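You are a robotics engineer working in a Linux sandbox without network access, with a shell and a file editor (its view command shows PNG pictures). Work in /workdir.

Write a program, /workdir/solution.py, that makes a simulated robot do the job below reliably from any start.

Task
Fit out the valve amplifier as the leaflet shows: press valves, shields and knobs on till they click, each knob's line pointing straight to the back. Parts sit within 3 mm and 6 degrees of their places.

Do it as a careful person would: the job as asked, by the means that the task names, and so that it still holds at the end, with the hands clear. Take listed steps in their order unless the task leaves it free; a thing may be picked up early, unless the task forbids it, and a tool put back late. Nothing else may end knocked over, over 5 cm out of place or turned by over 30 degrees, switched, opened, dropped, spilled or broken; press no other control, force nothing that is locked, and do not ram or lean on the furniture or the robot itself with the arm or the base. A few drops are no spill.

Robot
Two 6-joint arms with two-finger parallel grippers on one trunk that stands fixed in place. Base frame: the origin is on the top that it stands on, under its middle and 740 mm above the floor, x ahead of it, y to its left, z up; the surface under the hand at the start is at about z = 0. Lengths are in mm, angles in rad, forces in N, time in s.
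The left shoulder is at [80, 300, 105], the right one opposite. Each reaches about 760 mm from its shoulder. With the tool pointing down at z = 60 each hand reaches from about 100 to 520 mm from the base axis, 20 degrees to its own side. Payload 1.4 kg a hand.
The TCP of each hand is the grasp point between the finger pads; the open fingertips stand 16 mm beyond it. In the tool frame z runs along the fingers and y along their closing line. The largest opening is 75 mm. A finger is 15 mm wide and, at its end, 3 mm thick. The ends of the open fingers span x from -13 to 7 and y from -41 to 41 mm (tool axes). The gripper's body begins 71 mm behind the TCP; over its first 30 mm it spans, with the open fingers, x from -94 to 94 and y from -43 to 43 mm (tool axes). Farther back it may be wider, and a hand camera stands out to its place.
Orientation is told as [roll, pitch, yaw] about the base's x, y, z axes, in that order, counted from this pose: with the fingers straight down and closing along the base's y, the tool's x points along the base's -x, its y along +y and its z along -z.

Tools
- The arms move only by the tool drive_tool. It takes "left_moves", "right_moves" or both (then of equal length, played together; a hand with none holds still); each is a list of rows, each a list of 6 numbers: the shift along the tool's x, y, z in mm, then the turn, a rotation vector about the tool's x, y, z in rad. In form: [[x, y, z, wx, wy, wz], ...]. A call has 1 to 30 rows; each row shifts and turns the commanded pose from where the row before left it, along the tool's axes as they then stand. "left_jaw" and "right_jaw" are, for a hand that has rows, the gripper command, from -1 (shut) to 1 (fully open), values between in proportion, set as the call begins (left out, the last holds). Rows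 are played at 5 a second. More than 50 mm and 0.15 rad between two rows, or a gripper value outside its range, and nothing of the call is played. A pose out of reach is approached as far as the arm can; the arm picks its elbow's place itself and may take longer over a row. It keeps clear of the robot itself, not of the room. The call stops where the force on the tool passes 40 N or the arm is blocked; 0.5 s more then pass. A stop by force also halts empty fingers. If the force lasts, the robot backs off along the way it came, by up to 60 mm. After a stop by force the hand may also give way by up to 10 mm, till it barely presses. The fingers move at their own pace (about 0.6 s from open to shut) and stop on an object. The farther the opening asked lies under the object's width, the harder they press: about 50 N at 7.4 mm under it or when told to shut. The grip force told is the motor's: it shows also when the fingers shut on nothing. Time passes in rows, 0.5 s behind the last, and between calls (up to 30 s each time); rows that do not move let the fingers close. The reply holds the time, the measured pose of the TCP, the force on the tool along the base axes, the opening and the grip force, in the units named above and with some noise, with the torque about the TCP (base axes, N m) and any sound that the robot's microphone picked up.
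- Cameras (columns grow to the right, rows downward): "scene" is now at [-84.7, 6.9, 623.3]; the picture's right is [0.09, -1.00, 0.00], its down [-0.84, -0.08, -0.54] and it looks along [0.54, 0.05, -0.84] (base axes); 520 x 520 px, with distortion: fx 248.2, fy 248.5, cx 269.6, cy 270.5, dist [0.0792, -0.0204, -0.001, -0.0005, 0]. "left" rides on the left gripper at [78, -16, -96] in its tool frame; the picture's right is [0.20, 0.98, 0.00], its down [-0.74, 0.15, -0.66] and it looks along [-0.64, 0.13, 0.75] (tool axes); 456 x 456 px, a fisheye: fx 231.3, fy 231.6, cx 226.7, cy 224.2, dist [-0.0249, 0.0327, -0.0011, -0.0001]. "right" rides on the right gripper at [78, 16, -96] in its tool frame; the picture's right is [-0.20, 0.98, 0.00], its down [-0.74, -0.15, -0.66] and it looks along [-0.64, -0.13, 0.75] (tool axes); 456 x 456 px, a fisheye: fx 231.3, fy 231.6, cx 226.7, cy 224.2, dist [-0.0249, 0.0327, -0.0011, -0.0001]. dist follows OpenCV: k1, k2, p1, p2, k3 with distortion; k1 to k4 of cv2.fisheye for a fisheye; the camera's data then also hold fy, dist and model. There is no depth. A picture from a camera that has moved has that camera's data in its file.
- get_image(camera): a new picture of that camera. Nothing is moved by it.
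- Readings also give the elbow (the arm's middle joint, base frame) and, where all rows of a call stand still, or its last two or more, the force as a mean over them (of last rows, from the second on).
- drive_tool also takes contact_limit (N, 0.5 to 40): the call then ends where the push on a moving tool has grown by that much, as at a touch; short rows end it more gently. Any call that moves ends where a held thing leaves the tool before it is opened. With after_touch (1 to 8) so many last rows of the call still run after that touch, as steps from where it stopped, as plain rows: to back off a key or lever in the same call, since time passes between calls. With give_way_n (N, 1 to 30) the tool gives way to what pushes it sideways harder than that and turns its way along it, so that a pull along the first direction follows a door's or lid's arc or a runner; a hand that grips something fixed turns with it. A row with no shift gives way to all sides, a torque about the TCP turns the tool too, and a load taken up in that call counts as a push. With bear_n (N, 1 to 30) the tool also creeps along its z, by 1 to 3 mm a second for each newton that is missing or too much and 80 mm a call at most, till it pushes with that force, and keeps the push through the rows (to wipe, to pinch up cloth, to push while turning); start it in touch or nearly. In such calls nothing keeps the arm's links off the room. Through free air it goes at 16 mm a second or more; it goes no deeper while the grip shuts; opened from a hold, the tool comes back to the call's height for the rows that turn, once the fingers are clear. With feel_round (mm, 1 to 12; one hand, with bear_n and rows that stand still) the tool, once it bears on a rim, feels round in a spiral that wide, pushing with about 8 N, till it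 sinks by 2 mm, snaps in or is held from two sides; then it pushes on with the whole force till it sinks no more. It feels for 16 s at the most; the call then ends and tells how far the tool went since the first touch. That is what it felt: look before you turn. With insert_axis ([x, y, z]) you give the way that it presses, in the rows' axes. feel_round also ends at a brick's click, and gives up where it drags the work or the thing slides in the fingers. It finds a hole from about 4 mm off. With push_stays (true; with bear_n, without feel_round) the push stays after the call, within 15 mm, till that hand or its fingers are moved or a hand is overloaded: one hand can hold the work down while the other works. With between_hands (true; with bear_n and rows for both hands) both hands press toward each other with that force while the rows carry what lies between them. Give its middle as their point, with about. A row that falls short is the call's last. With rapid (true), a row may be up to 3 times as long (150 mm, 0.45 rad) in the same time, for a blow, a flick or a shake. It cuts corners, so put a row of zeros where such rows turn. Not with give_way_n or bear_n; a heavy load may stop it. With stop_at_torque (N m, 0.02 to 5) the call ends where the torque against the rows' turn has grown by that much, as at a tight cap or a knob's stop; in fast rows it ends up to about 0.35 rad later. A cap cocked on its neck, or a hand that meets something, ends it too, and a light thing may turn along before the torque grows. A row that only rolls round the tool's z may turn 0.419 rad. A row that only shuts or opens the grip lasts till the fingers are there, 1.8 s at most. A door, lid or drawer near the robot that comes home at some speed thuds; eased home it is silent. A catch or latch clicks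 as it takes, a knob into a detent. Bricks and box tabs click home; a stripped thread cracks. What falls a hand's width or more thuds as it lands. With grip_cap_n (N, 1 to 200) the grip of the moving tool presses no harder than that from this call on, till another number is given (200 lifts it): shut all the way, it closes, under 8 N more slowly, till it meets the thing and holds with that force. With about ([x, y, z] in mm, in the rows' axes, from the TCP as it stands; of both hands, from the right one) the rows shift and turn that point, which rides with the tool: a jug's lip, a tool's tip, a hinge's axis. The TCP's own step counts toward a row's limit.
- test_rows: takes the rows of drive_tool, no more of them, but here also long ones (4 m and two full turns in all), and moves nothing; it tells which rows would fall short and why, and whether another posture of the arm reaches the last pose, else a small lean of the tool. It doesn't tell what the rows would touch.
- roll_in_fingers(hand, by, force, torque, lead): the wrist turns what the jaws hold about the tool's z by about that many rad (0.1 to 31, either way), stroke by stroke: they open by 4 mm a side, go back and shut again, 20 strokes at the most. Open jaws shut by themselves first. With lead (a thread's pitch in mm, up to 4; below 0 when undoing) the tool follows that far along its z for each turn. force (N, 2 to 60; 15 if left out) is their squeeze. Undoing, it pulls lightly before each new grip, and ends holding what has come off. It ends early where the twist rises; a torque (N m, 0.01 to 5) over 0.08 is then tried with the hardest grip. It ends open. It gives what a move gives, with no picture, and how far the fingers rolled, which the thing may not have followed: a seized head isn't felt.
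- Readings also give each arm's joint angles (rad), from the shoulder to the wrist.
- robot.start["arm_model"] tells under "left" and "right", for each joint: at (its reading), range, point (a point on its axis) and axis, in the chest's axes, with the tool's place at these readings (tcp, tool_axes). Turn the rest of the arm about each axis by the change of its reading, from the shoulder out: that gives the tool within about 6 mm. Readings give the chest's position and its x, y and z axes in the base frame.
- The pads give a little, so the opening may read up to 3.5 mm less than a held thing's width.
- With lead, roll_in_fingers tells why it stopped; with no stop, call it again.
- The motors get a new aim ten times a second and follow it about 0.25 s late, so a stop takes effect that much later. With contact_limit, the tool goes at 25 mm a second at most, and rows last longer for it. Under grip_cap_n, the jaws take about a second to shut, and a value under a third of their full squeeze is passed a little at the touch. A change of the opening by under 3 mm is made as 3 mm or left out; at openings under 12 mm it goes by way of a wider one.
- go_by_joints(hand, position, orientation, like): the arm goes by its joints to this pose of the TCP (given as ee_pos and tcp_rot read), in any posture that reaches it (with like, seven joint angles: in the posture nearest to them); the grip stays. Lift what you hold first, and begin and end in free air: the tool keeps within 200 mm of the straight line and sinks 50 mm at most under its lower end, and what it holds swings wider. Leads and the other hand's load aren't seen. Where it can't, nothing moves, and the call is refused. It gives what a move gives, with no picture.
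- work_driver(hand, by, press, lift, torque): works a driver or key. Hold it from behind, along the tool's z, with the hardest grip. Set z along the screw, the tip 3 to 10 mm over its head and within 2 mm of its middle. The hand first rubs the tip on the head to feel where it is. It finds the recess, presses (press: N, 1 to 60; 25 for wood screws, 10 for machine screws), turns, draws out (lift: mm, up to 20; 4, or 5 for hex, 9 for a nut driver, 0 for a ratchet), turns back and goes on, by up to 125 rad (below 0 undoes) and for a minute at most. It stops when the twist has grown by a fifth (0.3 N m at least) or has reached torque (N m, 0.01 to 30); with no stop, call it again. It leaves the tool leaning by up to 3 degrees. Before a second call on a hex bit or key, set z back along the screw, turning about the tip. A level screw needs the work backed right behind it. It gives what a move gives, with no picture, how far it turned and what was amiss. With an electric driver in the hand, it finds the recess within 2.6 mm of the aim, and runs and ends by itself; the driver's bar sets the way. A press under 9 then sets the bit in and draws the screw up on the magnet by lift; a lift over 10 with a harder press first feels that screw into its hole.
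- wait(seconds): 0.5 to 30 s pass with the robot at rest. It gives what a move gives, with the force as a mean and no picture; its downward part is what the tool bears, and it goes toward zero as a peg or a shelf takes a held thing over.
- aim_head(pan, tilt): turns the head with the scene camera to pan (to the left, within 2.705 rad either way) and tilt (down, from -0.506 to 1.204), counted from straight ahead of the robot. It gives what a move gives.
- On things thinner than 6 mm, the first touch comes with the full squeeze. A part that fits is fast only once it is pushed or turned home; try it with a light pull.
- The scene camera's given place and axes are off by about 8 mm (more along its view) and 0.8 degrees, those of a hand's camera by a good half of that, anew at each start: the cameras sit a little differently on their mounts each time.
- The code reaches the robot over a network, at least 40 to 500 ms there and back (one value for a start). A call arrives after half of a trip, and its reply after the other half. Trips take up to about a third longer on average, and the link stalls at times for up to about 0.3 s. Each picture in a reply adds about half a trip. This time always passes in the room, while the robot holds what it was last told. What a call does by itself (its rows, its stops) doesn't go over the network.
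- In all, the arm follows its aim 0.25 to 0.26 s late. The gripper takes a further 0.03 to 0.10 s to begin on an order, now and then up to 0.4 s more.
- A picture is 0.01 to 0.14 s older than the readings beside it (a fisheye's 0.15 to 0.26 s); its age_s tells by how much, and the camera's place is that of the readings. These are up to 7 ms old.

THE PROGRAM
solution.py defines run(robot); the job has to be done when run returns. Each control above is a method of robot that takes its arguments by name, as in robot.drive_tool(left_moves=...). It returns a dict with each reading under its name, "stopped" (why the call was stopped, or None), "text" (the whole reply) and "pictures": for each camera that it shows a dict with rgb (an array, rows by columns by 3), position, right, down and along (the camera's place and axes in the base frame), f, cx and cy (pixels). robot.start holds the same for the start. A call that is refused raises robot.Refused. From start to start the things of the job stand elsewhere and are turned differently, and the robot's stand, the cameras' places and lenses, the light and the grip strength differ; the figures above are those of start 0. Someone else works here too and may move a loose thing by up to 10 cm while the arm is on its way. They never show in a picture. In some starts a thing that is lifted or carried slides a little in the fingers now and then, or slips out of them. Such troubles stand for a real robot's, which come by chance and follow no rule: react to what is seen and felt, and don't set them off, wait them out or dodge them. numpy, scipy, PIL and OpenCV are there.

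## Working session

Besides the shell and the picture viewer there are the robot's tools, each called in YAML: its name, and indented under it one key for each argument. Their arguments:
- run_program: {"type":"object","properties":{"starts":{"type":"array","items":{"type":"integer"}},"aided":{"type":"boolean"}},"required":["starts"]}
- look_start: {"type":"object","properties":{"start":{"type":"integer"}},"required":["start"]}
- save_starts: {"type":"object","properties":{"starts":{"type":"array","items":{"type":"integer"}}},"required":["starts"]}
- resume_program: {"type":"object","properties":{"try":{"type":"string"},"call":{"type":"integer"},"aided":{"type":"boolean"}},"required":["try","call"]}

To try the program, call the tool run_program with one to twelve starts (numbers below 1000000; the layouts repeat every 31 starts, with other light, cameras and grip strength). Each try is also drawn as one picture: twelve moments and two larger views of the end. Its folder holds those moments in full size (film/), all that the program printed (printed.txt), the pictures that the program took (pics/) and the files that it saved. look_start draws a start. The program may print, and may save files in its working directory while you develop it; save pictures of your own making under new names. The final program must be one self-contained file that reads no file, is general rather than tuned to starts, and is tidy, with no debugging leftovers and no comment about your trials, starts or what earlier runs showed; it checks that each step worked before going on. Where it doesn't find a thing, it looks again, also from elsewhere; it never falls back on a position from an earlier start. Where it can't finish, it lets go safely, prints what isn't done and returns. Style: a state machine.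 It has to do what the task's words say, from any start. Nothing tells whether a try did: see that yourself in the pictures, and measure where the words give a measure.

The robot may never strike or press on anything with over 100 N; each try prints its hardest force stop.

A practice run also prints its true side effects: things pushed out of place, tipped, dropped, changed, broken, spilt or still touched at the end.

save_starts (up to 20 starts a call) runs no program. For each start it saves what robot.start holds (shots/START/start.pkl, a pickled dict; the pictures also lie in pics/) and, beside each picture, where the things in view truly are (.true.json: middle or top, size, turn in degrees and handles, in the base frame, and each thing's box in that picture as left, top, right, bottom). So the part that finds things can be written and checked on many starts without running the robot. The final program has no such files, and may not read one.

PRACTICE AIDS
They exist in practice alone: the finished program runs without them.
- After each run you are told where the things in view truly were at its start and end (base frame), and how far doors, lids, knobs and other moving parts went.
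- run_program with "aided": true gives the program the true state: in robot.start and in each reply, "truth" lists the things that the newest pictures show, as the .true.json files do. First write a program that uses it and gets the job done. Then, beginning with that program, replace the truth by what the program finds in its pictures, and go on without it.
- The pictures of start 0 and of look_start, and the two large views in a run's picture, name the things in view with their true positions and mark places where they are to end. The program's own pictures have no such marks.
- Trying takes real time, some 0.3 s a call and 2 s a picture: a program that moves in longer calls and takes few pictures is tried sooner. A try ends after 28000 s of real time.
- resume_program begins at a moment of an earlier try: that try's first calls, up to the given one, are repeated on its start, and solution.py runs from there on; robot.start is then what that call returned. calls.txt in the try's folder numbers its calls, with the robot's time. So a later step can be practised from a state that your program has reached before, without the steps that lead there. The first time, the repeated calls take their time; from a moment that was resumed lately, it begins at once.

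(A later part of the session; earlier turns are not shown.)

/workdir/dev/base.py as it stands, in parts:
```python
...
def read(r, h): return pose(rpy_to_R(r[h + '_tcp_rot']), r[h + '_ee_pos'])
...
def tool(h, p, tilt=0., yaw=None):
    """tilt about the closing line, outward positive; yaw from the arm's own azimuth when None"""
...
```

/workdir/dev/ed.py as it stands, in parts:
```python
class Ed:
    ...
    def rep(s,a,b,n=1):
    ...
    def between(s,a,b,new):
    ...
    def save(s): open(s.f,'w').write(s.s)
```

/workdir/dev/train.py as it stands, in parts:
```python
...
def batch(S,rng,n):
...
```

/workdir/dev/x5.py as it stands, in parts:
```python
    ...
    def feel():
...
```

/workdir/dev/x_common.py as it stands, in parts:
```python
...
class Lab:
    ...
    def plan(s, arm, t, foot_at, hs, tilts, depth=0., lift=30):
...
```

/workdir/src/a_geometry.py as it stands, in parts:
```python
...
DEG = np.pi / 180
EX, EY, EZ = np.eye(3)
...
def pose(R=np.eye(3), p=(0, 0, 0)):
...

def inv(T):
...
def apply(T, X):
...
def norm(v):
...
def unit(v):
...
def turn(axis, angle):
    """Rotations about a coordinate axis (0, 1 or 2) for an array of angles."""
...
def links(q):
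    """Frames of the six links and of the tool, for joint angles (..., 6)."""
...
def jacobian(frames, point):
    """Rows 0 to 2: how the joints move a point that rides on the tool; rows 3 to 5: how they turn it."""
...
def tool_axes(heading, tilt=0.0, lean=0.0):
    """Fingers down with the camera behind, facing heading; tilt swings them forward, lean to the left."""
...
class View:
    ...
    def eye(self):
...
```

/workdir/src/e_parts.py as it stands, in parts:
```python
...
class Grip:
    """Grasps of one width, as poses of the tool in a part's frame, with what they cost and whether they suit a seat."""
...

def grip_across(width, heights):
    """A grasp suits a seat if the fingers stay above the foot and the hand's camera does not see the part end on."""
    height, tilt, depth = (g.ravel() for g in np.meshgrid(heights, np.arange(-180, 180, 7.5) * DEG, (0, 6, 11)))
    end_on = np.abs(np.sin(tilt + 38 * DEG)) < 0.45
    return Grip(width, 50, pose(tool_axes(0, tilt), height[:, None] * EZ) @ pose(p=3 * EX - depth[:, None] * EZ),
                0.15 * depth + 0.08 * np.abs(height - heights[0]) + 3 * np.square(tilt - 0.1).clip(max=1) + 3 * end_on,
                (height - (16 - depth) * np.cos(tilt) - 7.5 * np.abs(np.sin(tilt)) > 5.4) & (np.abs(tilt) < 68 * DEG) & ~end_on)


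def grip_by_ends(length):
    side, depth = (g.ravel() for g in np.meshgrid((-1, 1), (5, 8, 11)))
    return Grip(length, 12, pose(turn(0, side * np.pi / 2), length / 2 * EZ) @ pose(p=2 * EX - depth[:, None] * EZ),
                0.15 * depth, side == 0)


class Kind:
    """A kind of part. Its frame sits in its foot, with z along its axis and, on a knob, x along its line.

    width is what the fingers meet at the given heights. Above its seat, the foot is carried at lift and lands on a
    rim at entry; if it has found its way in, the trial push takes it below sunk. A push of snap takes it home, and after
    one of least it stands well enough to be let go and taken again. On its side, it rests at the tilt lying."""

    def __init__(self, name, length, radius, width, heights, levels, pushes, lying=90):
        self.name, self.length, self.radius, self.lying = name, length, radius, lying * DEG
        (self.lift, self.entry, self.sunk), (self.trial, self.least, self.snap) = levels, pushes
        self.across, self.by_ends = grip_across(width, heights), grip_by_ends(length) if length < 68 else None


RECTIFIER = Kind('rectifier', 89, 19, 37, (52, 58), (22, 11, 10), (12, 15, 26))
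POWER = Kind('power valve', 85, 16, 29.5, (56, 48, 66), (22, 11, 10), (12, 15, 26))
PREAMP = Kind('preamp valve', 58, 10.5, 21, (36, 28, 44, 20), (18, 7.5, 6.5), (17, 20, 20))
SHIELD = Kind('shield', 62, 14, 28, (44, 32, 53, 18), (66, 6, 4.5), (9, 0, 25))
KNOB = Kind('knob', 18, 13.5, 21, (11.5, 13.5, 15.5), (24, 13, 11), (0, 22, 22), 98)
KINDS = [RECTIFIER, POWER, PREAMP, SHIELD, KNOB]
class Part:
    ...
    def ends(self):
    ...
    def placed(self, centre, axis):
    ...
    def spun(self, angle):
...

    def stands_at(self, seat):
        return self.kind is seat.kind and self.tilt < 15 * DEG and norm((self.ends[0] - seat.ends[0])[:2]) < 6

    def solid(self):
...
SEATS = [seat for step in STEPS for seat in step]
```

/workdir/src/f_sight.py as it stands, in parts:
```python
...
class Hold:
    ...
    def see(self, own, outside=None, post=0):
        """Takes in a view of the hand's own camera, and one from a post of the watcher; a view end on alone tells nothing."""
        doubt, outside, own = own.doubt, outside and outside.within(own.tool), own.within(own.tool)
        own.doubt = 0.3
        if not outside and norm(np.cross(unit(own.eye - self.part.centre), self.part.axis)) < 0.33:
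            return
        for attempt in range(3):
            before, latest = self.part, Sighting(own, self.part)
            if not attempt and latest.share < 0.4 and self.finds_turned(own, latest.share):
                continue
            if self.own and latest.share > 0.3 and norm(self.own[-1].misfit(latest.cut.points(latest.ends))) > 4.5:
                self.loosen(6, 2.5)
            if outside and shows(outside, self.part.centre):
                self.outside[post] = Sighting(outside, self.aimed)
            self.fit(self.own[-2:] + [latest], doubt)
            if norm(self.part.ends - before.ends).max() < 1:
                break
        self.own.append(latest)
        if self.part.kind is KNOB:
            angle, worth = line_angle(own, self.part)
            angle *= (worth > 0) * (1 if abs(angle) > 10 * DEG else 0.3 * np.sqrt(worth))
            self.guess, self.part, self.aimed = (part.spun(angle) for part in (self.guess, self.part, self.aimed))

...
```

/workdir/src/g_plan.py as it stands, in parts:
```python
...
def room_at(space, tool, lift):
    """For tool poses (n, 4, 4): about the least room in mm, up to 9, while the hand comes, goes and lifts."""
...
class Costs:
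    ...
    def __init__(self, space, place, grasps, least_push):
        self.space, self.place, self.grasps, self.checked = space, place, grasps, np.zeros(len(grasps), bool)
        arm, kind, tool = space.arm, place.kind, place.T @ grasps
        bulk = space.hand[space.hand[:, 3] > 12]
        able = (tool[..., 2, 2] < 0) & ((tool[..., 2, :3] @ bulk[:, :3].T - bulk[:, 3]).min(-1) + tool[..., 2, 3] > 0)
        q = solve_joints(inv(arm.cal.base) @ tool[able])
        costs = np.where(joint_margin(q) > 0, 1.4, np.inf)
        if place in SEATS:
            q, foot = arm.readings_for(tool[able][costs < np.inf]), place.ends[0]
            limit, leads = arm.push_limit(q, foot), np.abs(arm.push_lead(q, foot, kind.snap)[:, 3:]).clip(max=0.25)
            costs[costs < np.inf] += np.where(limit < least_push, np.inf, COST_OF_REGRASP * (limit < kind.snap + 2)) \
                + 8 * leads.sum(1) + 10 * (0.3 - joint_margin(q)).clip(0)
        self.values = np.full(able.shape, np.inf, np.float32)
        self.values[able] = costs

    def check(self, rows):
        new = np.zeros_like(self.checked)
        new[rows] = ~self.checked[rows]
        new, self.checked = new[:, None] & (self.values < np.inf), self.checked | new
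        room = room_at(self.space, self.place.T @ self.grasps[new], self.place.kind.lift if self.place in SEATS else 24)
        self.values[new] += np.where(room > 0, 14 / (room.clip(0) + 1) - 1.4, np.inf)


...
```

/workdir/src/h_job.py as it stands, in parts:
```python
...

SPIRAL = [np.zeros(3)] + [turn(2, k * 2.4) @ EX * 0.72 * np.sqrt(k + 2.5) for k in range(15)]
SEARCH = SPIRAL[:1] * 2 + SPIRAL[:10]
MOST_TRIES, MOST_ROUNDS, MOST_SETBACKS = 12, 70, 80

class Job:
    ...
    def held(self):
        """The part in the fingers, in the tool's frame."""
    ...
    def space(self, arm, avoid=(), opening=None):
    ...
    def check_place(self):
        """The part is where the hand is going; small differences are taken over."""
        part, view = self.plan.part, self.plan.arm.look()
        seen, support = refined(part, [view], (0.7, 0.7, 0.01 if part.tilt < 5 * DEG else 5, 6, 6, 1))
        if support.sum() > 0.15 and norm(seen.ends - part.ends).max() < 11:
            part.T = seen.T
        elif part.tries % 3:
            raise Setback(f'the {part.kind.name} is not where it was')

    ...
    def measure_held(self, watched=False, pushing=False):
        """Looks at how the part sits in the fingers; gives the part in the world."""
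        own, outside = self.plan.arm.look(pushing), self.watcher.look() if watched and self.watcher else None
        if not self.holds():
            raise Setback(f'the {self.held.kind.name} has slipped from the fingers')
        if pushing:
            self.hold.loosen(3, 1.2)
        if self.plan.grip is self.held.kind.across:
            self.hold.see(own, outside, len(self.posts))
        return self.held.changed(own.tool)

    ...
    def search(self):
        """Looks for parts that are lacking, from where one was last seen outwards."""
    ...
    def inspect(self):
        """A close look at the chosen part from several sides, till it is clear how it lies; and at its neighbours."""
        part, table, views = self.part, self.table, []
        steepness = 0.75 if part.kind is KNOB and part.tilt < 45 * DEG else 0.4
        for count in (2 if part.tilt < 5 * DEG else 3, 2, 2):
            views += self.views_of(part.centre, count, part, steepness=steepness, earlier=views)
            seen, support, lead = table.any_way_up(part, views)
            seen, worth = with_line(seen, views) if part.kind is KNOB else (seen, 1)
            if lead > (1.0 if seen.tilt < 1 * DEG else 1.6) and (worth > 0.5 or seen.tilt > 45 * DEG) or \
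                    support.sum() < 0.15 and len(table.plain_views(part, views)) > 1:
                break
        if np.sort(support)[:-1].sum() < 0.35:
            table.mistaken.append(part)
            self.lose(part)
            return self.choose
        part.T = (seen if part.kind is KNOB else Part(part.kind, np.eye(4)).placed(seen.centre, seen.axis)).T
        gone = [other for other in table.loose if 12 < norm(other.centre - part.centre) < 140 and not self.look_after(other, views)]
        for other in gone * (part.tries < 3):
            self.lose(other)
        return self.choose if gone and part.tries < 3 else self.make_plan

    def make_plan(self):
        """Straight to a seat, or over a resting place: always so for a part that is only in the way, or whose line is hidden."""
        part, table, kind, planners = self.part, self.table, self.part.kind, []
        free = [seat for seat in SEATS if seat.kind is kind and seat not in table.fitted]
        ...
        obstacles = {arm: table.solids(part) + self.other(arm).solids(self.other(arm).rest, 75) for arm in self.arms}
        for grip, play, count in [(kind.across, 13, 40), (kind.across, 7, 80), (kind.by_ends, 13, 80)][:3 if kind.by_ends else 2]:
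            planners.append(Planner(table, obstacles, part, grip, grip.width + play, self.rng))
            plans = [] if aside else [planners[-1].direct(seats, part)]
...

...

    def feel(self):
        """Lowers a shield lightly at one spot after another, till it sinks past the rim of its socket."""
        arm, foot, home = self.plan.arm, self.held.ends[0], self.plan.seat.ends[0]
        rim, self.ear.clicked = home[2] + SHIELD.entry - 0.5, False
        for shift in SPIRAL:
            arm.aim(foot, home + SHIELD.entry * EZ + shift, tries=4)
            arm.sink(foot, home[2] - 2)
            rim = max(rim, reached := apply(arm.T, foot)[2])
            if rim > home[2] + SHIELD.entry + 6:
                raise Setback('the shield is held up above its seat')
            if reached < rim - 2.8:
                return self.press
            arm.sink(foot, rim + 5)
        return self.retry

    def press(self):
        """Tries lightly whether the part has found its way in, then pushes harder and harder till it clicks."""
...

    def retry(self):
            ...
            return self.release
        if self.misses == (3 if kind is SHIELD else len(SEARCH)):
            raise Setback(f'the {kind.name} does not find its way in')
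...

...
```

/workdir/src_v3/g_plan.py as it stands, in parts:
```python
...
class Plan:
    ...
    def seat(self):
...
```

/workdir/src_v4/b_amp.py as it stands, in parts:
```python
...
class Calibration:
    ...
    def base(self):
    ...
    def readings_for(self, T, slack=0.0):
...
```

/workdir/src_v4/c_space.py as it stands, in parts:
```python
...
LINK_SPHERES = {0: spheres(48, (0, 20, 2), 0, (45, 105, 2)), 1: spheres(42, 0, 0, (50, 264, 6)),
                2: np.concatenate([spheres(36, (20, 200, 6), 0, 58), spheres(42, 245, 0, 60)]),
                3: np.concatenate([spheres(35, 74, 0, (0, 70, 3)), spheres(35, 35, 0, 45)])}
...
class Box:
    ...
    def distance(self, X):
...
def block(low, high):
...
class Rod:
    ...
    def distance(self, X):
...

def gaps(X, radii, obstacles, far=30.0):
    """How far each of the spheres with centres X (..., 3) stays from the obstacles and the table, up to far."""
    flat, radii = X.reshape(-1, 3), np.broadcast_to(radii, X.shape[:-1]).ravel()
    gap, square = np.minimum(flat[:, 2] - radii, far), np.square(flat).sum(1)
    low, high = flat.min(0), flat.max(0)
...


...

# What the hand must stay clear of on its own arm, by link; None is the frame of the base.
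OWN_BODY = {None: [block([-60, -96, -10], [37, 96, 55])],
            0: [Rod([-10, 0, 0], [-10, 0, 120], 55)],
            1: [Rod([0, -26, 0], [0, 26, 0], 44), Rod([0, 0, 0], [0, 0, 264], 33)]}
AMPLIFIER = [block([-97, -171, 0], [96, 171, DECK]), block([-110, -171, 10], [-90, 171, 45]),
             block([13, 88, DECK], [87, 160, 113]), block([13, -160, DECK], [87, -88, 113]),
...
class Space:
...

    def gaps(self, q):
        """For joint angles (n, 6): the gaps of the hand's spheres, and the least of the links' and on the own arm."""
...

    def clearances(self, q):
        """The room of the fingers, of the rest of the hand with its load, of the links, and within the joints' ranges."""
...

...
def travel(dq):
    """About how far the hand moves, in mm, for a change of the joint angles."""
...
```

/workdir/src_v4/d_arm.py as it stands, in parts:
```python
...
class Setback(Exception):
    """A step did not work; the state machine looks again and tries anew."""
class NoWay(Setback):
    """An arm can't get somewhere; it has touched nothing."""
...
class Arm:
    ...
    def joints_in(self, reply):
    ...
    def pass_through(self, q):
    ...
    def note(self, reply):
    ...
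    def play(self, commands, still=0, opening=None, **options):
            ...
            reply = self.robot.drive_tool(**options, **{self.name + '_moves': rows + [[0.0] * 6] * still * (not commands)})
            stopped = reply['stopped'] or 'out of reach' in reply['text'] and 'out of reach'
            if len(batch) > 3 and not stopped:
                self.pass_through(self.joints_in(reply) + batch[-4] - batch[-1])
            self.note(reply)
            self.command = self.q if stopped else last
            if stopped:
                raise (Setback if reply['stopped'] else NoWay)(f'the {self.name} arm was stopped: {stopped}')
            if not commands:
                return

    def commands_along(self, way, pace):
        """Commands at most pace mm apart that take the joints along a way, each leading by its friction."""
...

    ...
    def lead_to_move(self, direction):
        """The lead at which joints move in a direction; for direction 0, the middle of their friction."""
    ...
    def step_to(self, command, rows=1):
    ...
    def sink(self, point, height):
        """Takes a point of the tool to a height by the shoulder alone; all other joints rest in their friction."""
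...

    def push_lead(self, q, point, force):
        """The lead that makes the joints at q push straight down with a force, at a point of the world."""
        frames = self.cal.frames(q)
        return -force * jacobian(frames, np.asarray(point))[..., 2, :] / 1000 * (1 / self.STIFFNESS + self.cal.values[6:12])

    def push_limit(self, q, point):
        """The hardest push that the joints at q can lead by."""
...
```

```bash
cd /workdir && rm -rf src_v5 && cp -r src src_v5 && head -18 src/a_geometry.py && python3 - <<'EOF'
exec(open('dev/ed.py').read())
# own body
e=Ed('c')
e.rep("""# What the hand must stay clear of on its own arm, by link; None is the frame of the base.
OWN_BODY = {None: [block([-60, -96, -10], [37, 96, 55])],
            0: [Rod([-10, 0, 0], [-10, 0, 120], 55)],
            1: [Rod([0, -26, 0], [0, 26, 0], 44), Rod([0, 0, 0], [0, 0, 264], 33)]}
""","""# What the robot keeps a hand clear of, by its readings: the arms' bases and, by link, the hand's own arm.
BASES = [block([-60, y - 96, -10], [37, y + 96, 55]) for y in (-600, 0, 600)]
OWN_BODY = {0: [Rod([-10, 0, 0], [-10, 0, 120], 55)],
            1: [Rod([0, -26, 0], [0, 26, 0], 44), Rod([0, 0, 0], [0, 0, 264], 33)]}
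""")
e.between("    def gaps(self, q):","    def clearances",'''    def own_room(self, q):
        """The room between the hand and the robot's body; from a finger's width on, it counts for ample."""
        frames = links(q)
        X = np.concatenate([apply(frames[:, 6], self.hand[:, :3]), apply(frames[:, 3], LINK_SPHERES[3][:, :3])], 1)
        radii = np.concatenate([self.hand[:, 3], LINK_SPHERES[3][:, 3]])
        gap, stout = gaps(X, radii, BASES, floor=-np.inf).min(1), radii > 6
        for link, solids in OWN_BODY.items():
            local = apply(inv(frames[:, link]), X[:, stout])
            gap = np.min([gap] + [(solid.distance(local) - radii[stout]).min(1) for solid in solids], 0)
        return np.maximum(gap - 4, 4 * (gap - 9))

    def gaps(self, q):
        """For joint angles (n, 6): the gaps of the hand's spheres, and the least of the links' and on the robot's body."""
        frames = self.arm.cal.frames(q)
        room = [gaps(apply(frames[:, link], LINK_SPHERES[link][:, :3]), LINK_SPHERES[link][:, 3], self.obstacles).min(1)
                for link in (1, 2, 3)]
        return gaps(apply(frames[:, 6], self.hand[:, :3]), self.hand[:, 3], self.obstacles), np.min(room + [self.own_room(q)], 0)

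''')
e.rep("def gaps(X, radii, obstacles, far=30.0):","def gaps(X, radii, obstacles, far=30.0, floor=0.0):").rep("flat[:, 2] - radii, far)","flat[:, 2] - floor - radii, far)")
e.save()
# arm
e=Ed('d')
e.rep("""            stopped = reply['stopped'] or 'out of reach' in reply['text'] and 'out of reach'
            if len(batch) > 3 and not stopped:
                self.pass_through(self.joints_in(reply) + batch[-4] - batch[-1])
            self.note(reply)
            self.command = self.q if stopped else last
            if stopped:
                raise (Setback if reply['stopped'] else NoWay)(f'the {self.name} arm was stopped: {stopped}')
""","""            short = re.search(r'out of reach.*?row (\\d+)(?:.*?short by ([\\d.]+))?', reply['text'])
            if len(batch) > 3 and not reply['stopped'] and not short:
                self.pass_through(self.joints_in(reply) + batch[-4] - batch[-1])
            self.note(reply)
            if reply['stopped']:
                self.command = self.q
                raise Setback(f"the {self.name} arm was stopped: {reply['stopped']}")
            if short:
                self.command = self.command_short_of([self.command, *batch][:int(short[1]) + 1], float(short[2] or 0))
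                raise NoWay(f'the {self.name} arm does not get that far')
            self.command = last
""")
e.rep("    def commands_along(self",'''    def command_short_of(self, commands, shortfall):
        """Where the command stays if the last one fell short by so many mm; the readings tell it best unless the arm pushes."""
        before, last = commands[max(len(commands) - 2, 0)], commands[-1]
        command = last + (before - last) * min(shortfall / (norm((links(last) - links(before))[6, :3, 3]) + 0.1), 1)
        return command if travel(command - self.q) > 25 else self.q

    def commands_along(self''')
e.rep('''    def push_lead(self, q, point, force):
        """The lead that makes the joints at q push straight down with a force, at a point of the world."""
        frames = self.cal.frames(q)
        return -force * jacobian(frames, np.asarray(point))[..., 2, :] / 1000 * (1 / self.STIFFNESS + self.cal.values[6:12])
''','''    def leads(self, q, point):
        """The leads that make the joints at q push with a newton along x, y and z, at a point of the world."""
        return jacobian(self.cal.frames(q), np.asarray(point))[..., :3, :] / 1000 * (1 / self.STIFFNESS + self.cal.values[6:12])

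    def push_lead(self, q, point, force):
        return -force * self.leads(q, point)[..., 2, :]
''')
e.save()
e=Ed('e')
e.between("def grip_across","def grip_by_ends",'''def grip_across(width, heights, step=7.5, depths=(0, 6, 11), for_seats=True):
    """A grasp suits a seat if the fingers stay above the foot and the hand's camera does not see the part end on."""
    height, tilt, depth = (g.ravel() for g in np.meshgrid(heights, np.arange(-180, 180, step) * DEG, depths))
    end_on = np.abs(np.sin(tilt + 38 * DEG)) < 0.45
    above = height - (16 - depth) * np.cos(tilt) - 7.5 * np.abs(np.sin(tilt)) > 5.4
    return Grip(width, 50, pose(tool_axes(0, tilt), height[:, None] * EZ) @ pose(p=3 * EX - depth[:, None] * EZ),
                0.15 * depth + 0.08 * np.abs(height - heights[0]) + 3 * np.square(tilt - 0.1).clip(max=1) + 3 * end_on,
                above & (np.abs(tilt) < 68 * DEG) & ~end_on & for_seats)


''')
e.rep("""    width is what the fingers meet at the given heights. Above its seat, the foot is carried at lift and lands on a
    rim at entry; if it has found its way in, the trial push takes it below sunk. A push of snap takes it home, and after
    one of least it stands well enough to be let go and taken again. On its side, it rests at the tilt lying.\"\"\"

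    def __init__(self, name, length, radius, width, heights, levels, pushes, lying=90):""","""    width is what the fingers meet at the given heights; the outer ones serve to get it out of a tight spot. Above its
    seat, the foot is carried at lift and lands on a rim at entry; if it has found its way in, the trial push takes it
    below sunk. A push of snap takes it home, and after one of least it stands well enough to be let go and taken again.
    On its side, it rests at the tilt lying.\"\"\"

    def __init__(self, name, length, radius, width, heights, outer, levels, pushes, lying=90):""")
e.rep("        self.across, self.by_ends = grip_across(width, heights), grip_by_ends(length) if length < 68 else None\n","        self.across, self.tight = grip_across(width, heights), grip_across(width, outer, 3, (8, 11), False)\n        self.by_ends = grip_by_ends(length) if length < 68 else None\n")
e.rep("(52, 58), ","(52, 58), (48, 60), ").rep("(56, 48, 66), ","(56, 48, 66), (42, 68), ").rep("(36, 28, 44, 20), ","(36, 28, 44, 20), (11, 47), ").rep("(44, 32, 53, 18), ","(44, 32, 53, 18), (8, 55), ").rep("(11.5, 13.5, 15.5), ","(11.5, 13.5, 15.5), (10.5, 14.5), ")
e.rep("    def stands_at(self",'''    def end_on_from(self, eye):
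        return norm(np.cross(unit(eye - self.centre), self.axis)) < 0.33

    def stands_at(self''')
e.save()
Ed('src/f_sight.py').rep("norm(np.cross(unit(own.eye - self.part.centre), self.part.axis)) < 0.33","self.part.end_on_from(own.eye)").save()
e=Ed('g')
e.rep("self.space, self.place, self.grasps, self.checked = space, place, grasps, np.zeros(len(grasps), bool)","self.space, self.place, self.grasps, self.least_push = space, place, grasps, least_push\n        self.checked = np.zeros(len(grasps), bool)")
e.rep("""        room = room_at(self.space, self.place.T @ self.grasps[new], self.place.kind.lift if self.place in SEATS else 24)
""","""        arm, kind, foot, tool = self.space.arm, self.place.kind, self.place.ends[0], self.place.T @ self.grasps[new]
        room = room_at(self.space, tool, kind.lift if self.place in SEATS else 24)
        if self.place in SEATS and (room > 0).any():
            q = arm.readings_for(tool[room > 0])
            force = np.where(arm.push_limit(q, foot) < kind.snap + 2, self.least_push, kind.snap + 2)
            room[room > 0] = np.minimum(room[room > 0], self.space.own_room(q + arm.push_lead(q, foot, force[:, None])))
""")
e.save()
e=Ed('h')
e.rep("""SPIRAL = [np.zeros(3)] + [turn(2, k * 2.4) @ EX * 0.72 * np.sqrt(k + 2.5) for k in range(15)]
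SEARCH = SPIRAL[:1] * 2 + SPIRAL[:10]
""","""SEARCH = [np.zeros(3)] * 3 + [turn(2, k * 2.4) @ EX * 0.72 * np.sqrt(k + 2.5) for k in range(9)]
""")
e.rep("        elif part.tries % 3:\n","        elif part.tries % 3 and not part.end_on_from(view.eye):\n")
e.rep("if self.plan.grip is self.held.kind.across:","if self.plan.grip is not self.held.kind.by_ends:")
e.rep("""        part.T = (seen if part.kind is KNOB else Part(part.kind, np.eye(4)).placed(seen.centre, seen.axis)).T
""","""        part.T = (seen if part.kind is KNOB else Part(part.kind, np.eye(4)).placed(seen.centre, seen.axis).spun(self.rng.random())).T
""")
e.rep("""        for grip, play, count in [(kind.across, 13, 40), (kind.across, 7, 80), (kind.by_ends, 13, 80)][:3 if kind.by_ends else 2]:
""","""        stages = [(kind.across, 13, 40), (kind.across, 7, 80), (kind.tight, 8, 80), (kind.by_ends, 13, 80)]
        for grip, play, count in filter(all, stages):
""")
e.between("    def feel(self):","    def press(self):",'''    def feel(self):
        """Rubs a shield to and fro on the rim of its socket, each time along another line, till it drops past it."""
        arm, foot, home = self.plan.arm, self.held.ends[0], self.plan.seat.ends[0]
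        arm.sink(foot, home[2] + 2)
        self.ear.clicked, rim = False, apply(arm.T, foot)[2] - home[2]
        if rim > SHIELD.entry + 6:
            raise Setback('the shield is held up above its seat')
        rest, leads, heading = arm.q + arm.lead_to_move(np.eye(6)[1]), arm.leads(arm.q, home), self.rng.uniform(0, 2 * np.pi)
        for stroke in range(14):
            if self.ear.clicked or apply(arm.T, foot)[2] - home[2] < max(rim - 3.5, 3.3):
                break
            force = turn(2, heading + stroke * (np.pi + 0.5)) @ [4.5 + 0.12 * stroke, 0, -4]
            arm.step_to(rest + force @ leads, 8)
        return self.release if self.ear.clicked else self.press

''')
e.rep("if self.misses == (3 if kind is SHIELD else len(SEARCH)):","if self.misses == (5 if kind is SHIELD else len(SEARCH)):")
e.save()
EOF
grep -n "OWN_BODY\|SPIRAL" src/*.py dev/spy.py dev/lib.py
```

```text
import base64
import copy
import zlib
from collections import namedtuple
from contextlib import suppress
from itertools import chain, islice

import cv2
import numpy as np
from scipy.optimize import least_squares
from scipy.spatial.transform import Rotation

DEG = np.pi / 180
EX, EY, EZ = np.eye(3)


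# ---------------------------------------------------------------- geometry

src/c_space.py:88:OWN_BODY = {0: [Rod([-10, 0, 0], [-10, 0, 120], 55)],
src/c_space.py:113:        for link, solids in OWN_BODY.items():
```

```bash
cd /workdir; ls; ls src dev; wc -l src/*.py; tail -5 data/net3.log; head -20 src/a_geometry.py
```

```text
build.py
data
dev
kin.py
lst.py
mont.py
pics
runs
sets
shots
solution.py
src
src_v0
src_v1
src_v2
src_v3
src_v4
src_v5
start0
dev:
amp.py
base.py
cal.pkl
cal1.py
cal2.py
collect.py
ed.py
embed.py
flip.py
flips.txt
lab0.py
label_all.sh
labels.py
labels0.py
layouts.py
lib.py
map.pkl
map0.pkl
meas.py
mk_layouts.py
mkmap.py
mkmap2.py
mkmap3.py
names.py
notes.sh
p_knobs.py
p_marks.py
p_q.py
p_seq.py
p_shield.py
pack.py
pics1.pkl
print.b64
show.py
spy.py
stats.py
stiff.py
t_cal.py
t_ext.py
t_find.py
t_fric.py
t_held.py
t_hold.py
t_id.py
t_insp.py
t_line.py
t_line2.py
t_line3.py
t_plan.py
t_post.py
t_scale.py
t_self.py
t_self2.py
t_self3.py
t_why.py
t_why2.py
train.py
train_v0.py
truth.py
v_al.py
v_knob.py
v_lab.py
v_seq.py
v_tracks.py
vis.py
x1.py
x2.py
x3.py
x4.py
x5.py
x6.py
x7.py
x_common.py

src:
a_geometry.py
b_amp.py
c_space.py
d_arm.py
e_parts.py
f_sight.py
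f_table.py
g_plan.py
h_job.py
w_weights.py
   238 src/a_geometry.py
   212 src/b_amp.py
   177 src/c_space.py
   268 src/d_arm.py
   111 src/e_parts.py
   232 src/f_sight.py
   134 src/f_table.py
   202 src/g_plan.py
   540 src/h_job.py
  1334 src/w_weights.py
  3448 total
22091 14074.443863638662
100 11s ce 0.292 err 1.32 pooled [0.99 1.46 1.18 1.65]
2000 242s ce 0.387 err 1.86 pooled [1.36 2.18 1.5  2.21]
4000 494s ce 0.398 err 1.93 pooled [1.4  2.24 1.54 2.26]
6000 804s ce 0.388 err 1.92 pooled [1.4  2.24 1.54 2.26]
import base64
import copy
import zlib
from collections import namedtuple
from contextlib import suppress
from itertools import chain, islice

import cv2
import numpy as np
from scipy.optimize import least_squares
from scipy.spatial.transform import Rotation

DEG = np.pi / 180
EX, EY, EZ = np.eye(3)


# ---------------------------------------------------------------- geometry

def rot(v):
    return cv2.Rodrigues(np.asarray(v, float))[0]
```

```bash
cd /workdir; sed -i 's/^import copy$/import copy\nimport re/' src/a_geometry.py; cat src/a_geometry.py src/c_space.py
```

```text
import base64
import copy
import re
import zlib
from collections import namedtuple
from contextlib import suppress
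from itertools import chain, islice

import cv2
import numpy as np
from scipy.optimize import least_squares
from scipy.spatial.transform import Rotation

DEG = np.pi / 180
EX, EY, EZ = np.eye(3)


# ---------------------------------------------------------------- geometry

def rot(v):
    return cv2.Rodrigues(np.asarray(v, float))[0]


def rotvec(R):
    return Rotation.from_matrix(R).as_rotvec()


def pose(R=np.eye(3), p=(0, 0, 0)):
    R, p = np.asarray(R, float), np.asarray(p, float)
    T = np.zeros(np.broadcast_shapes(R.shape[:-2], p.shape[:-1]) + (4, 4))
    T[..., :3, :3], T[..., :3, 3], T[..., 3, 3] = R, p, 1
    return T


def inv(T):
    R = np.swapaxes(T[..., :3, :3], -1, -2)
    return pose(R, -(R @ T[..., :3, 3:])[..., 0])


def apply(T, X):
    return np.asarray(X, float) @ np.swapaxes(T[..., :3, :3], -1, -2) + T[..., None, :3, 3] \
        if T.ndim > 2 else np.asarray(X, float) @ T[:3, :3].T + T[:3, 3]


def moved(T, shift):
    return pose(T[..., :3, :3], T[..., :3, 3] + shift)


def nudged(T, x):
    """T turned by the rotation vector x[:3] and shifted by x[3:], in its own axes."""
    return T @ pose(rot(x[:3]), x[3:])


def norm(v):
    return np.sqrt(np.square(v).sum(-1))


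def unit(v):
    v = np.asarray(v, float)
    return v / (norm(v)[..., None] + 1e-12)


def wrap(angle):
    return (angle + np.pi) % (2 * np.pi) - np.pi


def turn(axis, angle):
    """Rotations about a coordinate axis (0, 1 or 2) for an array of angles."""
    c, s = np.cos(angle), np.sin(angle)
    i, j = (axis + 1) % 3, (axis + 2) % 3
    R = np.zeros(np.shape(angle) + (3, 3))
    R[..., axis, axis], R[..., i, i], R[..., j, j], R[..., i, j], R[..., j, i] = 1, c, c, -s, s
    return R


def frame_along(axis, hint=(0.8, 0.6, 0)):
    """Rotations that take z to the given axes, and x as near to the hint as can be."""
    y = unit(np.cross(axis, hint))
    return np.stack([np.cross(y, axis), y, axis], -1)


def swing(a, b):
    """The least rotation that takes the direction a to b."""
    normal = np.cross(a, b)
    return rot(unit(normal) * np.arctan2(norm(normal), a @ b))


# ---------------------------------------------------------------- kinematics
# Joints: azimuth, shoulder, elbow, wrist pitch, wrist yaw, roll; the frame sits under the arm's base axis.

SIDE = {'left': 1.0, 'right': -1.0}
DOWN = np.diag([-1.0, 1.0, -1.0])
JOINT_AXIS = (2, 1, 1, 1, 2, 0)
JOINT_AT = np.array([[0, 0, 0], [20, 0, 105], [0, 0, 264], [245, 0, 60], [74, 0, 0], [0, 0, 0]], float)
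JOINT_LOW = np.array([-2.3, -1.535, -0.95, -1.535, -1.3, -2.059])
JOINT_HIGH = np.array([2.3, 2.059, 1.483, 1.535, 1.3, 2.059])
FLANGE = pose([[0, 0, 1], [0, 1, 0], [-1, 0, 0]], [166.3, 0, -44])
LINK_MASSES = [(1, (0, 0, 189), 1.4), (2, (177, 0, 43), 0.9), (3, (74, 0, 0), 0.45), (4, (35, 0, 0), 0.35),
               (5, (76, 0, -4), 0.6)]


def links(q):
    """Frames of the six links and of the tool, for joint angles (..., 6)."""
    T, frames = np.eye(4), []
    for i in range(6):
        T = T @ pose(turn(JOINT_AXIS[i], q[..., i]), JOINT_AT[i])
        frames.append(T)
    return np.stack(frames + [T @ FLANGE], -3)


def joint_axes(frames):
    return np.stack([frames[..., i, :3, JOINT_AXIS[i]] for i in range(6)], -2)


def jacobian(frames, point):
    """Rows 0 to 2: how the joints move a point that rides on the tool; rows 3 to 5: how they turn it."""
    axes = joint_axes(frames)
    return np.swapaxes(np.concatenate([np.cross(axes, point[..., None, :] - frames[..., :6, :3, 3]), axes], -1), -1, -2)


def gravity_torque(frames):
    axes, torque = joint_axes(frames), 0
    for link, at, mass in LINK_MASSES:
        lever = (frames[..., link, :3, :] @ [*at, 1])[..., None, :] - frames[..., :6, :3, 3]
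        torque = torque + (np.arange(6) <= link) * (axes * np.cross(lever, -9.81e-3 * mass * EZ)).sum(-1)
    return torque


def solve_joints(T):
    """Joint angles for tool poses (..., 4, 4); where a pose is out of reach, the elbow is out of range."""
    upper, fore, bend = 264.0, np.hypot(245, 60), np.arctan2(60, 245)
    x, z = T[..., :3, 0], T[..., :3, 2]
    wrist = T[..., :3, 3] - 166.3 * z - 44.0 * x - 105 * EZ
    azimuth = np.arctan2(wrist[..., 1], wrist[..., 0])
    axes = turn(2, azimuth)
    out, side = axes[..., 0], axes[..., 1]
    yaw = np.arcsin(np.clip((z * side).sum(-1), -1, 1))
    pitch = np.arctan2(-z[..., 2], (z * out).sum(-1))
    normal = out * np.sin(pitch)[..., None] + EZ * np.cos(pitch)[..., None]
    roll = np.arctan2((x * np.cross(normal, z)).sum(-1), -(x * normal).sum(-1))
    reach, height = norm(wrist[..., :2]) - 20 - 74 * np.cos(pitch), wrist[..., 2] + 74 * np.sin(pitch)
    span = np.hypot(reach, height)
    cosine = (upper ** 2 + span ** 2 - fore ** 2) / (2 * upper * span)
    shoulder = np.arctan2(reach, height) - np.arccos(np.clip(cosine, -1, 1))
    slope = np.arctan2(upper * np.cos(shoulder) - height, reach - upper * np.sin(shoulder)) + bend
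    return np.stack([azimuth, shoulder, slope - shoulder, pitch - slope, yaw, roll], -1)


def joint_margin(q):
    """The room within the joints' ranges; it also ends where the wrist nears the base axis, over which the arm swings round."""
    upper, fore, hand = np.moveaxis(np.cumsum(q[..., 1:4], -1), -1, 0)
    wrist = 20 + 264 * np.sin(upper) + 245 * np.cos(fore) + 60 * np.sin(fore) + 74 * np.cos(hand)
    return np.minimum(np.minimum(q - JOINT_LOW, JOINT_HIGH - q).min(-1), (wrist - 55) / 300)


def tool_axes(heading, tilt=0.0, lean=0.0):
    """Fingers down with the camera behind, facing heading; tilt swings them forward, lean to the left."""
    heading, tilt, lean = np.broadcast_arrays(heading, tilt, lean)
    return turn(2, heading) @ turn(0, lean) @ turn(1, -tilt) @ DOWN


def camera_mount(side):
    along, right = unit([-0.6433, 0.1332 * side, 0.7539]), np.array([0.203 * side, 0.9792, 0])
    right = unit(right - along * (along @ right))
    return pose(np.column_stack([right, np.cross(along, right), along]), [78.25, -16.2 * side, -96.1])


# ---------------------------------------------------------------- cameras

def given_pose(picture):
    u, _, vt = np.linalg.svd(np.column_stack([picture['right'], picture['down'], picture['along']]))
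    return pose(u @ vt, picture['position'])


def sample(image, uv, method=cv2.INTER_LINEAR):
    uv = np.asarray(uv, np.float32)
    flat = uv.reshape(-1, 2)
    padded = np.concatenate([flat, np.zeros((-len(flat) % 512, 2), np.float32)]).reshape(-1, 512, 2)
    values = cv2.remap(image, padded, None, method).reshape(-1, *image.shape[2:])
    return values[:len(flat)].reshape(uv.shape[:-1] + image.shape[2:])


class View:
    """A picture, with its lens and the pose T of its camera."""

    def __init__(self, picture, T):
        self.rgb, self.T = np.asarray(picture['rgb']), T
        self.focal = np.array([picture['f'], picture['fy']])
        self.centre = np.array([picture['cx'], picture['cy']])
        self.dist = np.asarray(picture['dist'], float)
        self.fisheye = picture['model'] == 'fisheye'
        self.level = np.log(self.rgb[::4, ::4] + np.float32(10)).mean()

    @property
    def eye(self):
        return self.T[:3, 3]

    def within(self, frame):
        """The same view, told in another frame."""
        view = copy.copy(self)
        view.T = inv(frame) @ self.T
        return view

    def project(self, X, T=None):
        T = self.T if T is None else T
        c, k = (np.asarray(X, float) - T[:3, 3]) @ T[:3, :3], self.dist
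        if self.fisheye:
            r = norm(c[..., :2]) + 1e-9
            t = np.arctan2(r, c[..., 2])
            t2 = np.minimum(t * t, 2.5)
            ab = c[..., :2] * (t * (1 + t2 * (k[0] + t2 * (k[1] + t2 * (k[2] + t2 * k[3])))) / r)[..., None]
        else:
            ab = c[..., :2] / np.maximum(c[..., 2:], 1e-3)
            r2 = np.minimum(np.square(ab).sum(-1, keepdims=True), 3.0)
            tangential = k[[3, 2]]
            ab = ab * (1 + r2 * (k[0] + r2 * (k[1] + r2 * k[4])) + 2 * (ab @ tangential)[..., None]) + r2 * tangential
        return ab * self.focal + self.centre

    def rays(self, uv):
        ab, k = (np.asarray(uv, float) - self.centre) / self.focal, self.dist
        if self.fisheye:
            r = norm(ab)[..., None] + 1e-9
            t = r
            for _ in range(6):
                t2 = t * t
                t = r / (1 + t2 * (k[0] + t2 * (k[1] + t2 * (k[2] + t2 * k[3]))))
            d = np.concatenate([ab / r * np.sin(t), np.cos(t)], -1)
        else:
            ab = cv2.undistortPoints(ab.reshape(-1, 1, 2), np.eye(3), k).reshape(ab.shape)
            d = unit(np.concatenate([ab, np.ones_like(ab[..., :1])], -1))
        return d @ self.T[:3, :3].T

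    def on_plane(self, uv, z):
        d = self.rays(uv)
        return self.eye + d * (z - self.eye[2]) / d[..., 2:]

    def inside(self, uv, border=4):
        within = ((uv > border) & (uv < self.rgb.shape[0] - 1 - border)).all(-1)
        return within & (norm(uv - self.centre) < 268 - border) if self.fisheye else within


# ---------------------------------------------------------------- free space

def spheres(radius, *spans):
    """Spheres (x, y, z, radius) on a grid; each span is a number or (first, last, count)."""
    axes = [np.linspace(*span) if isinstance(span, tuple) else [span] for span in spans]
    return np.stack(np.meshgrid(*axes, [radius]), -1).reshape(-1, 4)


# A finger's slices along the tool's z: z, back edge, thickness.
FINGER_SLICES = [(14, -10, 4), (10, -15, 5), (5, -19, 6), (0, -23, 7), (-6, -27, 9), (-13, -33, 11), (-21, -39, 14),
                 (-31, -48, 18), (-43, -58, 23)]
FINGER = np.concatenate([spheres(t / 2, (5 - t / 2, back + t / 2, 4), t / 2, z) for z, back, t in FINGER_SLICES])
PALM = np.concatenate([spheres(16, (-12, -88, 4), (-32, 32, 4), -67), spheres(32, -44, 0, (-95, -170, 4)),
                       spheres(18, -82, 0, -90)])
# Spheres that ride on the links, by link.
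LINK_SPHERES = {0: spheres(48, (0, 20, 2), 0, (45, 105, 2)), 1: spheres(42, 0, 0, (50, 264, 6)),
                2: np.concatenate([spheres(36, (20, 200, 6), 0, 58), spheres(42, 245, 0, 60)]),
                3: np.concatenate([spheres(35, 74, 0, (0, 70, 3)), spheres(35, 35, 0, 45)])}


def hand_spheres(side, opening):
    finger = FINGER + [0, opening / 2, 0, 0]
    slider = spheres(15, (-10, -55, 3), opening / 2 + 12, -62)
    camera = np.concatenate([spheres(21, 82, -17 * side, -104), spheres(10, (55, -5, 5), -8 * side, -114)])
    return np.concatenate([finger, finger * [1, -1, 1, 1], slider, slider * [1, -1, 1, 1], PALM, camera])


class Box:
    def __init__(self, T, half):
        self.T, self.half, self.centre, self.reach = T, np.asarray(half, float), T[:3, 3], norm(np.asarray(half))

    def distance(self, X):
        d = np.abs((X - self.centre) @ self.T[:3, :3]) - self.half
        return norm(np.maximum(d, 0)) + np.minimum(d.max(-1), 0)


def block(low, high):
    return Box(pose(p=np.add(low, high) / 2), np.subtract(high, low) / 2)


class Rod:
    def __init__(self, start, end, radius):
        self.centre, self.axis, self.half = np.add(start, end) / 2, unit(np.subtract(end, start)), norm(np.subtract(end, start)) / 2
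        self.radius, self.reach = radius, np.hypot(self.half, radius)

    def distance(self, X):
        d = X - self.centre
        along = d @ self.axis
        out, over = np.sqrt(np.maximum(np.square(d).sum(-1) - along ** 2, 0)) - self.radius, np.abs(along) - self.half
        return np.hypot(np.maximum(out, 0), np.maximum(over, 0)) + np.minimum(np.maximum(out, over), 0)


class Cluster:
    def __init__(self, balls):
        self.points, self.radii, self.centre = balls[:, :3], balls[:, 3], balls[:, :3].mean(0)
        self.reach = (norm(self.points - self.centre) + self.radii).max()

    def distance(self, X):
        square = np.square(X).sum(1)[:, None] - 2 * X @ self.points.T + np.square(self.points).sum(1)
        return (np.sqrt(square.clip(0)) - self.radii).min(1)


def placed_cluster(T, balls, margin=0.0):
    return Cluster(np.column_stack([apply(T, balls[:, :3]), balls[:, 3] + margin]))


def gaps(X, radii, obstacles, far=30.0, floor=0.0):
    """How far each of the spheres with centres X (..., 3) stays from the obstacles and the table, up to far."""
    flat, radii = X.reshape(-1, 3), np.broadcast_to(radii, X.shape[:-1]).ravel()
    gap, square = np.minimum(flat[:, 2] - floor - radii, far), np.square(flat).sum(1)
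    low, high = flat.min(0), flat.max(0)
    for obstacle in obstacles:
        c = obstacle.centre
        if norm(c - c.clip(low, high)) < obstacle.reach + far + 50:
            near = np.flatnonzero(square - 2 * flat @ c + c @ c < np.square(far + radii + obstacle.reach))
            gap[near] = np.minimum(gap[near], obstacle.distance(flat[near]) - radii[near])
    return gap.reshape(X.shape[:-1])


def unhidden(eyes, targets, obstacles, nearest=0.14):
    return gaps(targets + (eyes - targets) * np.geomspace(nearest, 0.8, 20)[:, None, None], 0, obstacles).min(0) > 1


# What the robot keeps a hand clear of, by its readings: the arms' bases and, by link, the hand's own arm.
BASES = [block([-60, y - 96, -10], [37, y + 96, 55]) for y in (-600, 0, 600)]
OWN_BODY = {0: [Rod([-10, 0, 0], [-10, 0, 120], 55)],
            1: [Rod([0, -26, 0], [0, 26, 0], 44), Rod([0, 0, 0], [0, 0, 264], 33)]}
AMPLIFIER = [block([-97, -171, 0], [96, 171, DECK]), block([-110, -171, 10], [-90, 171, 45]),
             block([13, 88, DECK], [87, 160, 113]), block([13, -160, DECK], [87, -88, 113]),
             *(Rod(p * [1, 1, 0], p, r) for r, places in ((17.5, LARGE_SOCKETS), (12.5, SMALL_SOCKETS), (6, SHAFTS))
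               for p in places)]
LEAFLET = Box(pose(turn(1, 19 * DEG), [266, 0, 130]), [6, 300, 146])
LEADS = [block([120, -535, 0], [197, -406, 14]), block([-35, -535, 0], [120, -410, 4])]


class Space:
    """The room for one arm, with its present opening and load, among a list of obstacles."""

    def __init__(self, arm, obstacles, opening=None, load=None):
        self.arm, self.obstacles = arm, obstacles
        self.hand = hand_spheres(arm.side, arm.opening if opening is None else opening)
        if load is not None:
            self.hand = np.concatenate([self.hand, load])

    def own_room(self, q):
        """The room between the hand and the robot's body; from a finger's width on, it counts for ample."""
        frames = links(q)
        X = np.concatenate([apply(frames[:, 6], self.hand[:, :3]), apply(frames[:, 3], LINK_SPHERES[3][:, :3])], 1)
        radii = np.concatenate([self.hand[:, 3], LINK_SPHERES[3][:, 3]])
        gap, stout = gaps(X, radii, BASES, floor=-np.inf).min(1), radii > 6
        for link, solids in OWN_BODY.items():
            local = apply(inv(frames[:, link]), X[:, stout])
            gap = np.min([gap] + [(solid.distance(local) - radii[stout]).min(1) for solid in solids], 0)
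        return np.maximum(gap - 4, 4 * (gap - 9))

    def gaps(self, q):
        """For joint angles (n, 6): the gaps of the hand's spheres, and the least of the links' and on the robot's body."""
        frames = self.arm.cal.frames(q)
        room = [gaps(apply(frames[:, link], LINK_SPHERES[link][:, :3]), LINK_SPHERES[link][:, 3], self.obstacles).min(1)
                for link in (1, 2, 3)]
        return gaps(apply(frames[:, 6], self.hand[:, :3]), self.hand[:, 3], self.obstacles), np.min(room + [self.own_room(q)], 0)

    def clearances(self, q):
        """The room of the fingers, of the rest of the hand with its load, of the links, and within the joints' ranges."""
        hand, room = self.gaps(q)
        return np.column_stack([hand[:, :2 * len(FINGER)].min(1), hand[:, 2 * len(FINGER):].min(1), room, 400 * joint_margin(q)])

    def route(self, start, goal, rng, margin=14.0):
        """Joint angles from start to goal with straight, clear ways between them, or None."""
        ends = np.array([start, goal])
        at_ends = self.clearances(ends)

        def free(q):
            wanted = (at_ends - 0.5 + 0.08 * travel(q[:, None] - ends)[..., None]).min(1).clip(max=margin)
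            return (self.clearances(q) > wanted).all(1)

        def open_way(a, b):
            q = np.linspace(a, b, int(travel(b - a) / 14) + 2)
            return free(q[len(q) // 8::4]).all() and free(q).all()

        if open_way(start, goal):
            return [start, goal]
        trees = [[start]], [[goal]]
        for attempt in range(300):
            spread = min(0.15 + attempt / 100, 1.0) * np.array([0.5, 0.6, 0.6, 1, 0.7, 0.7])
            side = attempt % 2
            centre = trees[side][rng.integers(len(trees[side]))][-1] if attempt % 6 > 3 else \
                start + rng.uniform(-0.1, 1.1) * (goal - start)
            choices = centre + spread * (rng.normal(size=(6, 6)) - [0, 0.5, 0.5, 0, 0, 0])
            for q in choices[free(choices)][:1]:
                nearest = [min(tree, key=lambda way: travel(way[-1] - q)) for tree in trees]
                linked = [open_way(way[-1], q) for way in nearest]
                if all(linked):
                    return shortened(nearest[0] + [q] + nearest[1][::-1], open_way, rng)
                for tree, way, reached in zip(trees, nearest, linked):
                    if reached:
                        tree.append(way + [q])
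        return None


def travel(dq):
    """About how far the hand moves, in mm, for a change of the joint angles."""
    return norm(dq * [400, 400, 400, 250, 180, 130])


def shortened(way, open_way, rng):
    for _ in range(12):
        if len(way) < 3:
            break
        i, j = np.sort(rng.choice(len(way) - 1, 2, replace=False))
        a, b = (way[k] + rng.choice([end, rng.random()]) * (way[k + 1] - way[k]) for k, end in ((i, 0), (j, 1)))
        if open_way(a, b):
            way = way[:i + 1] + [a, b] + way[j + 1:]
            way = way[:1] + [q for before, q in zip(way, way[1:]) if travel(q - before) > 1e-6]
    return way
```

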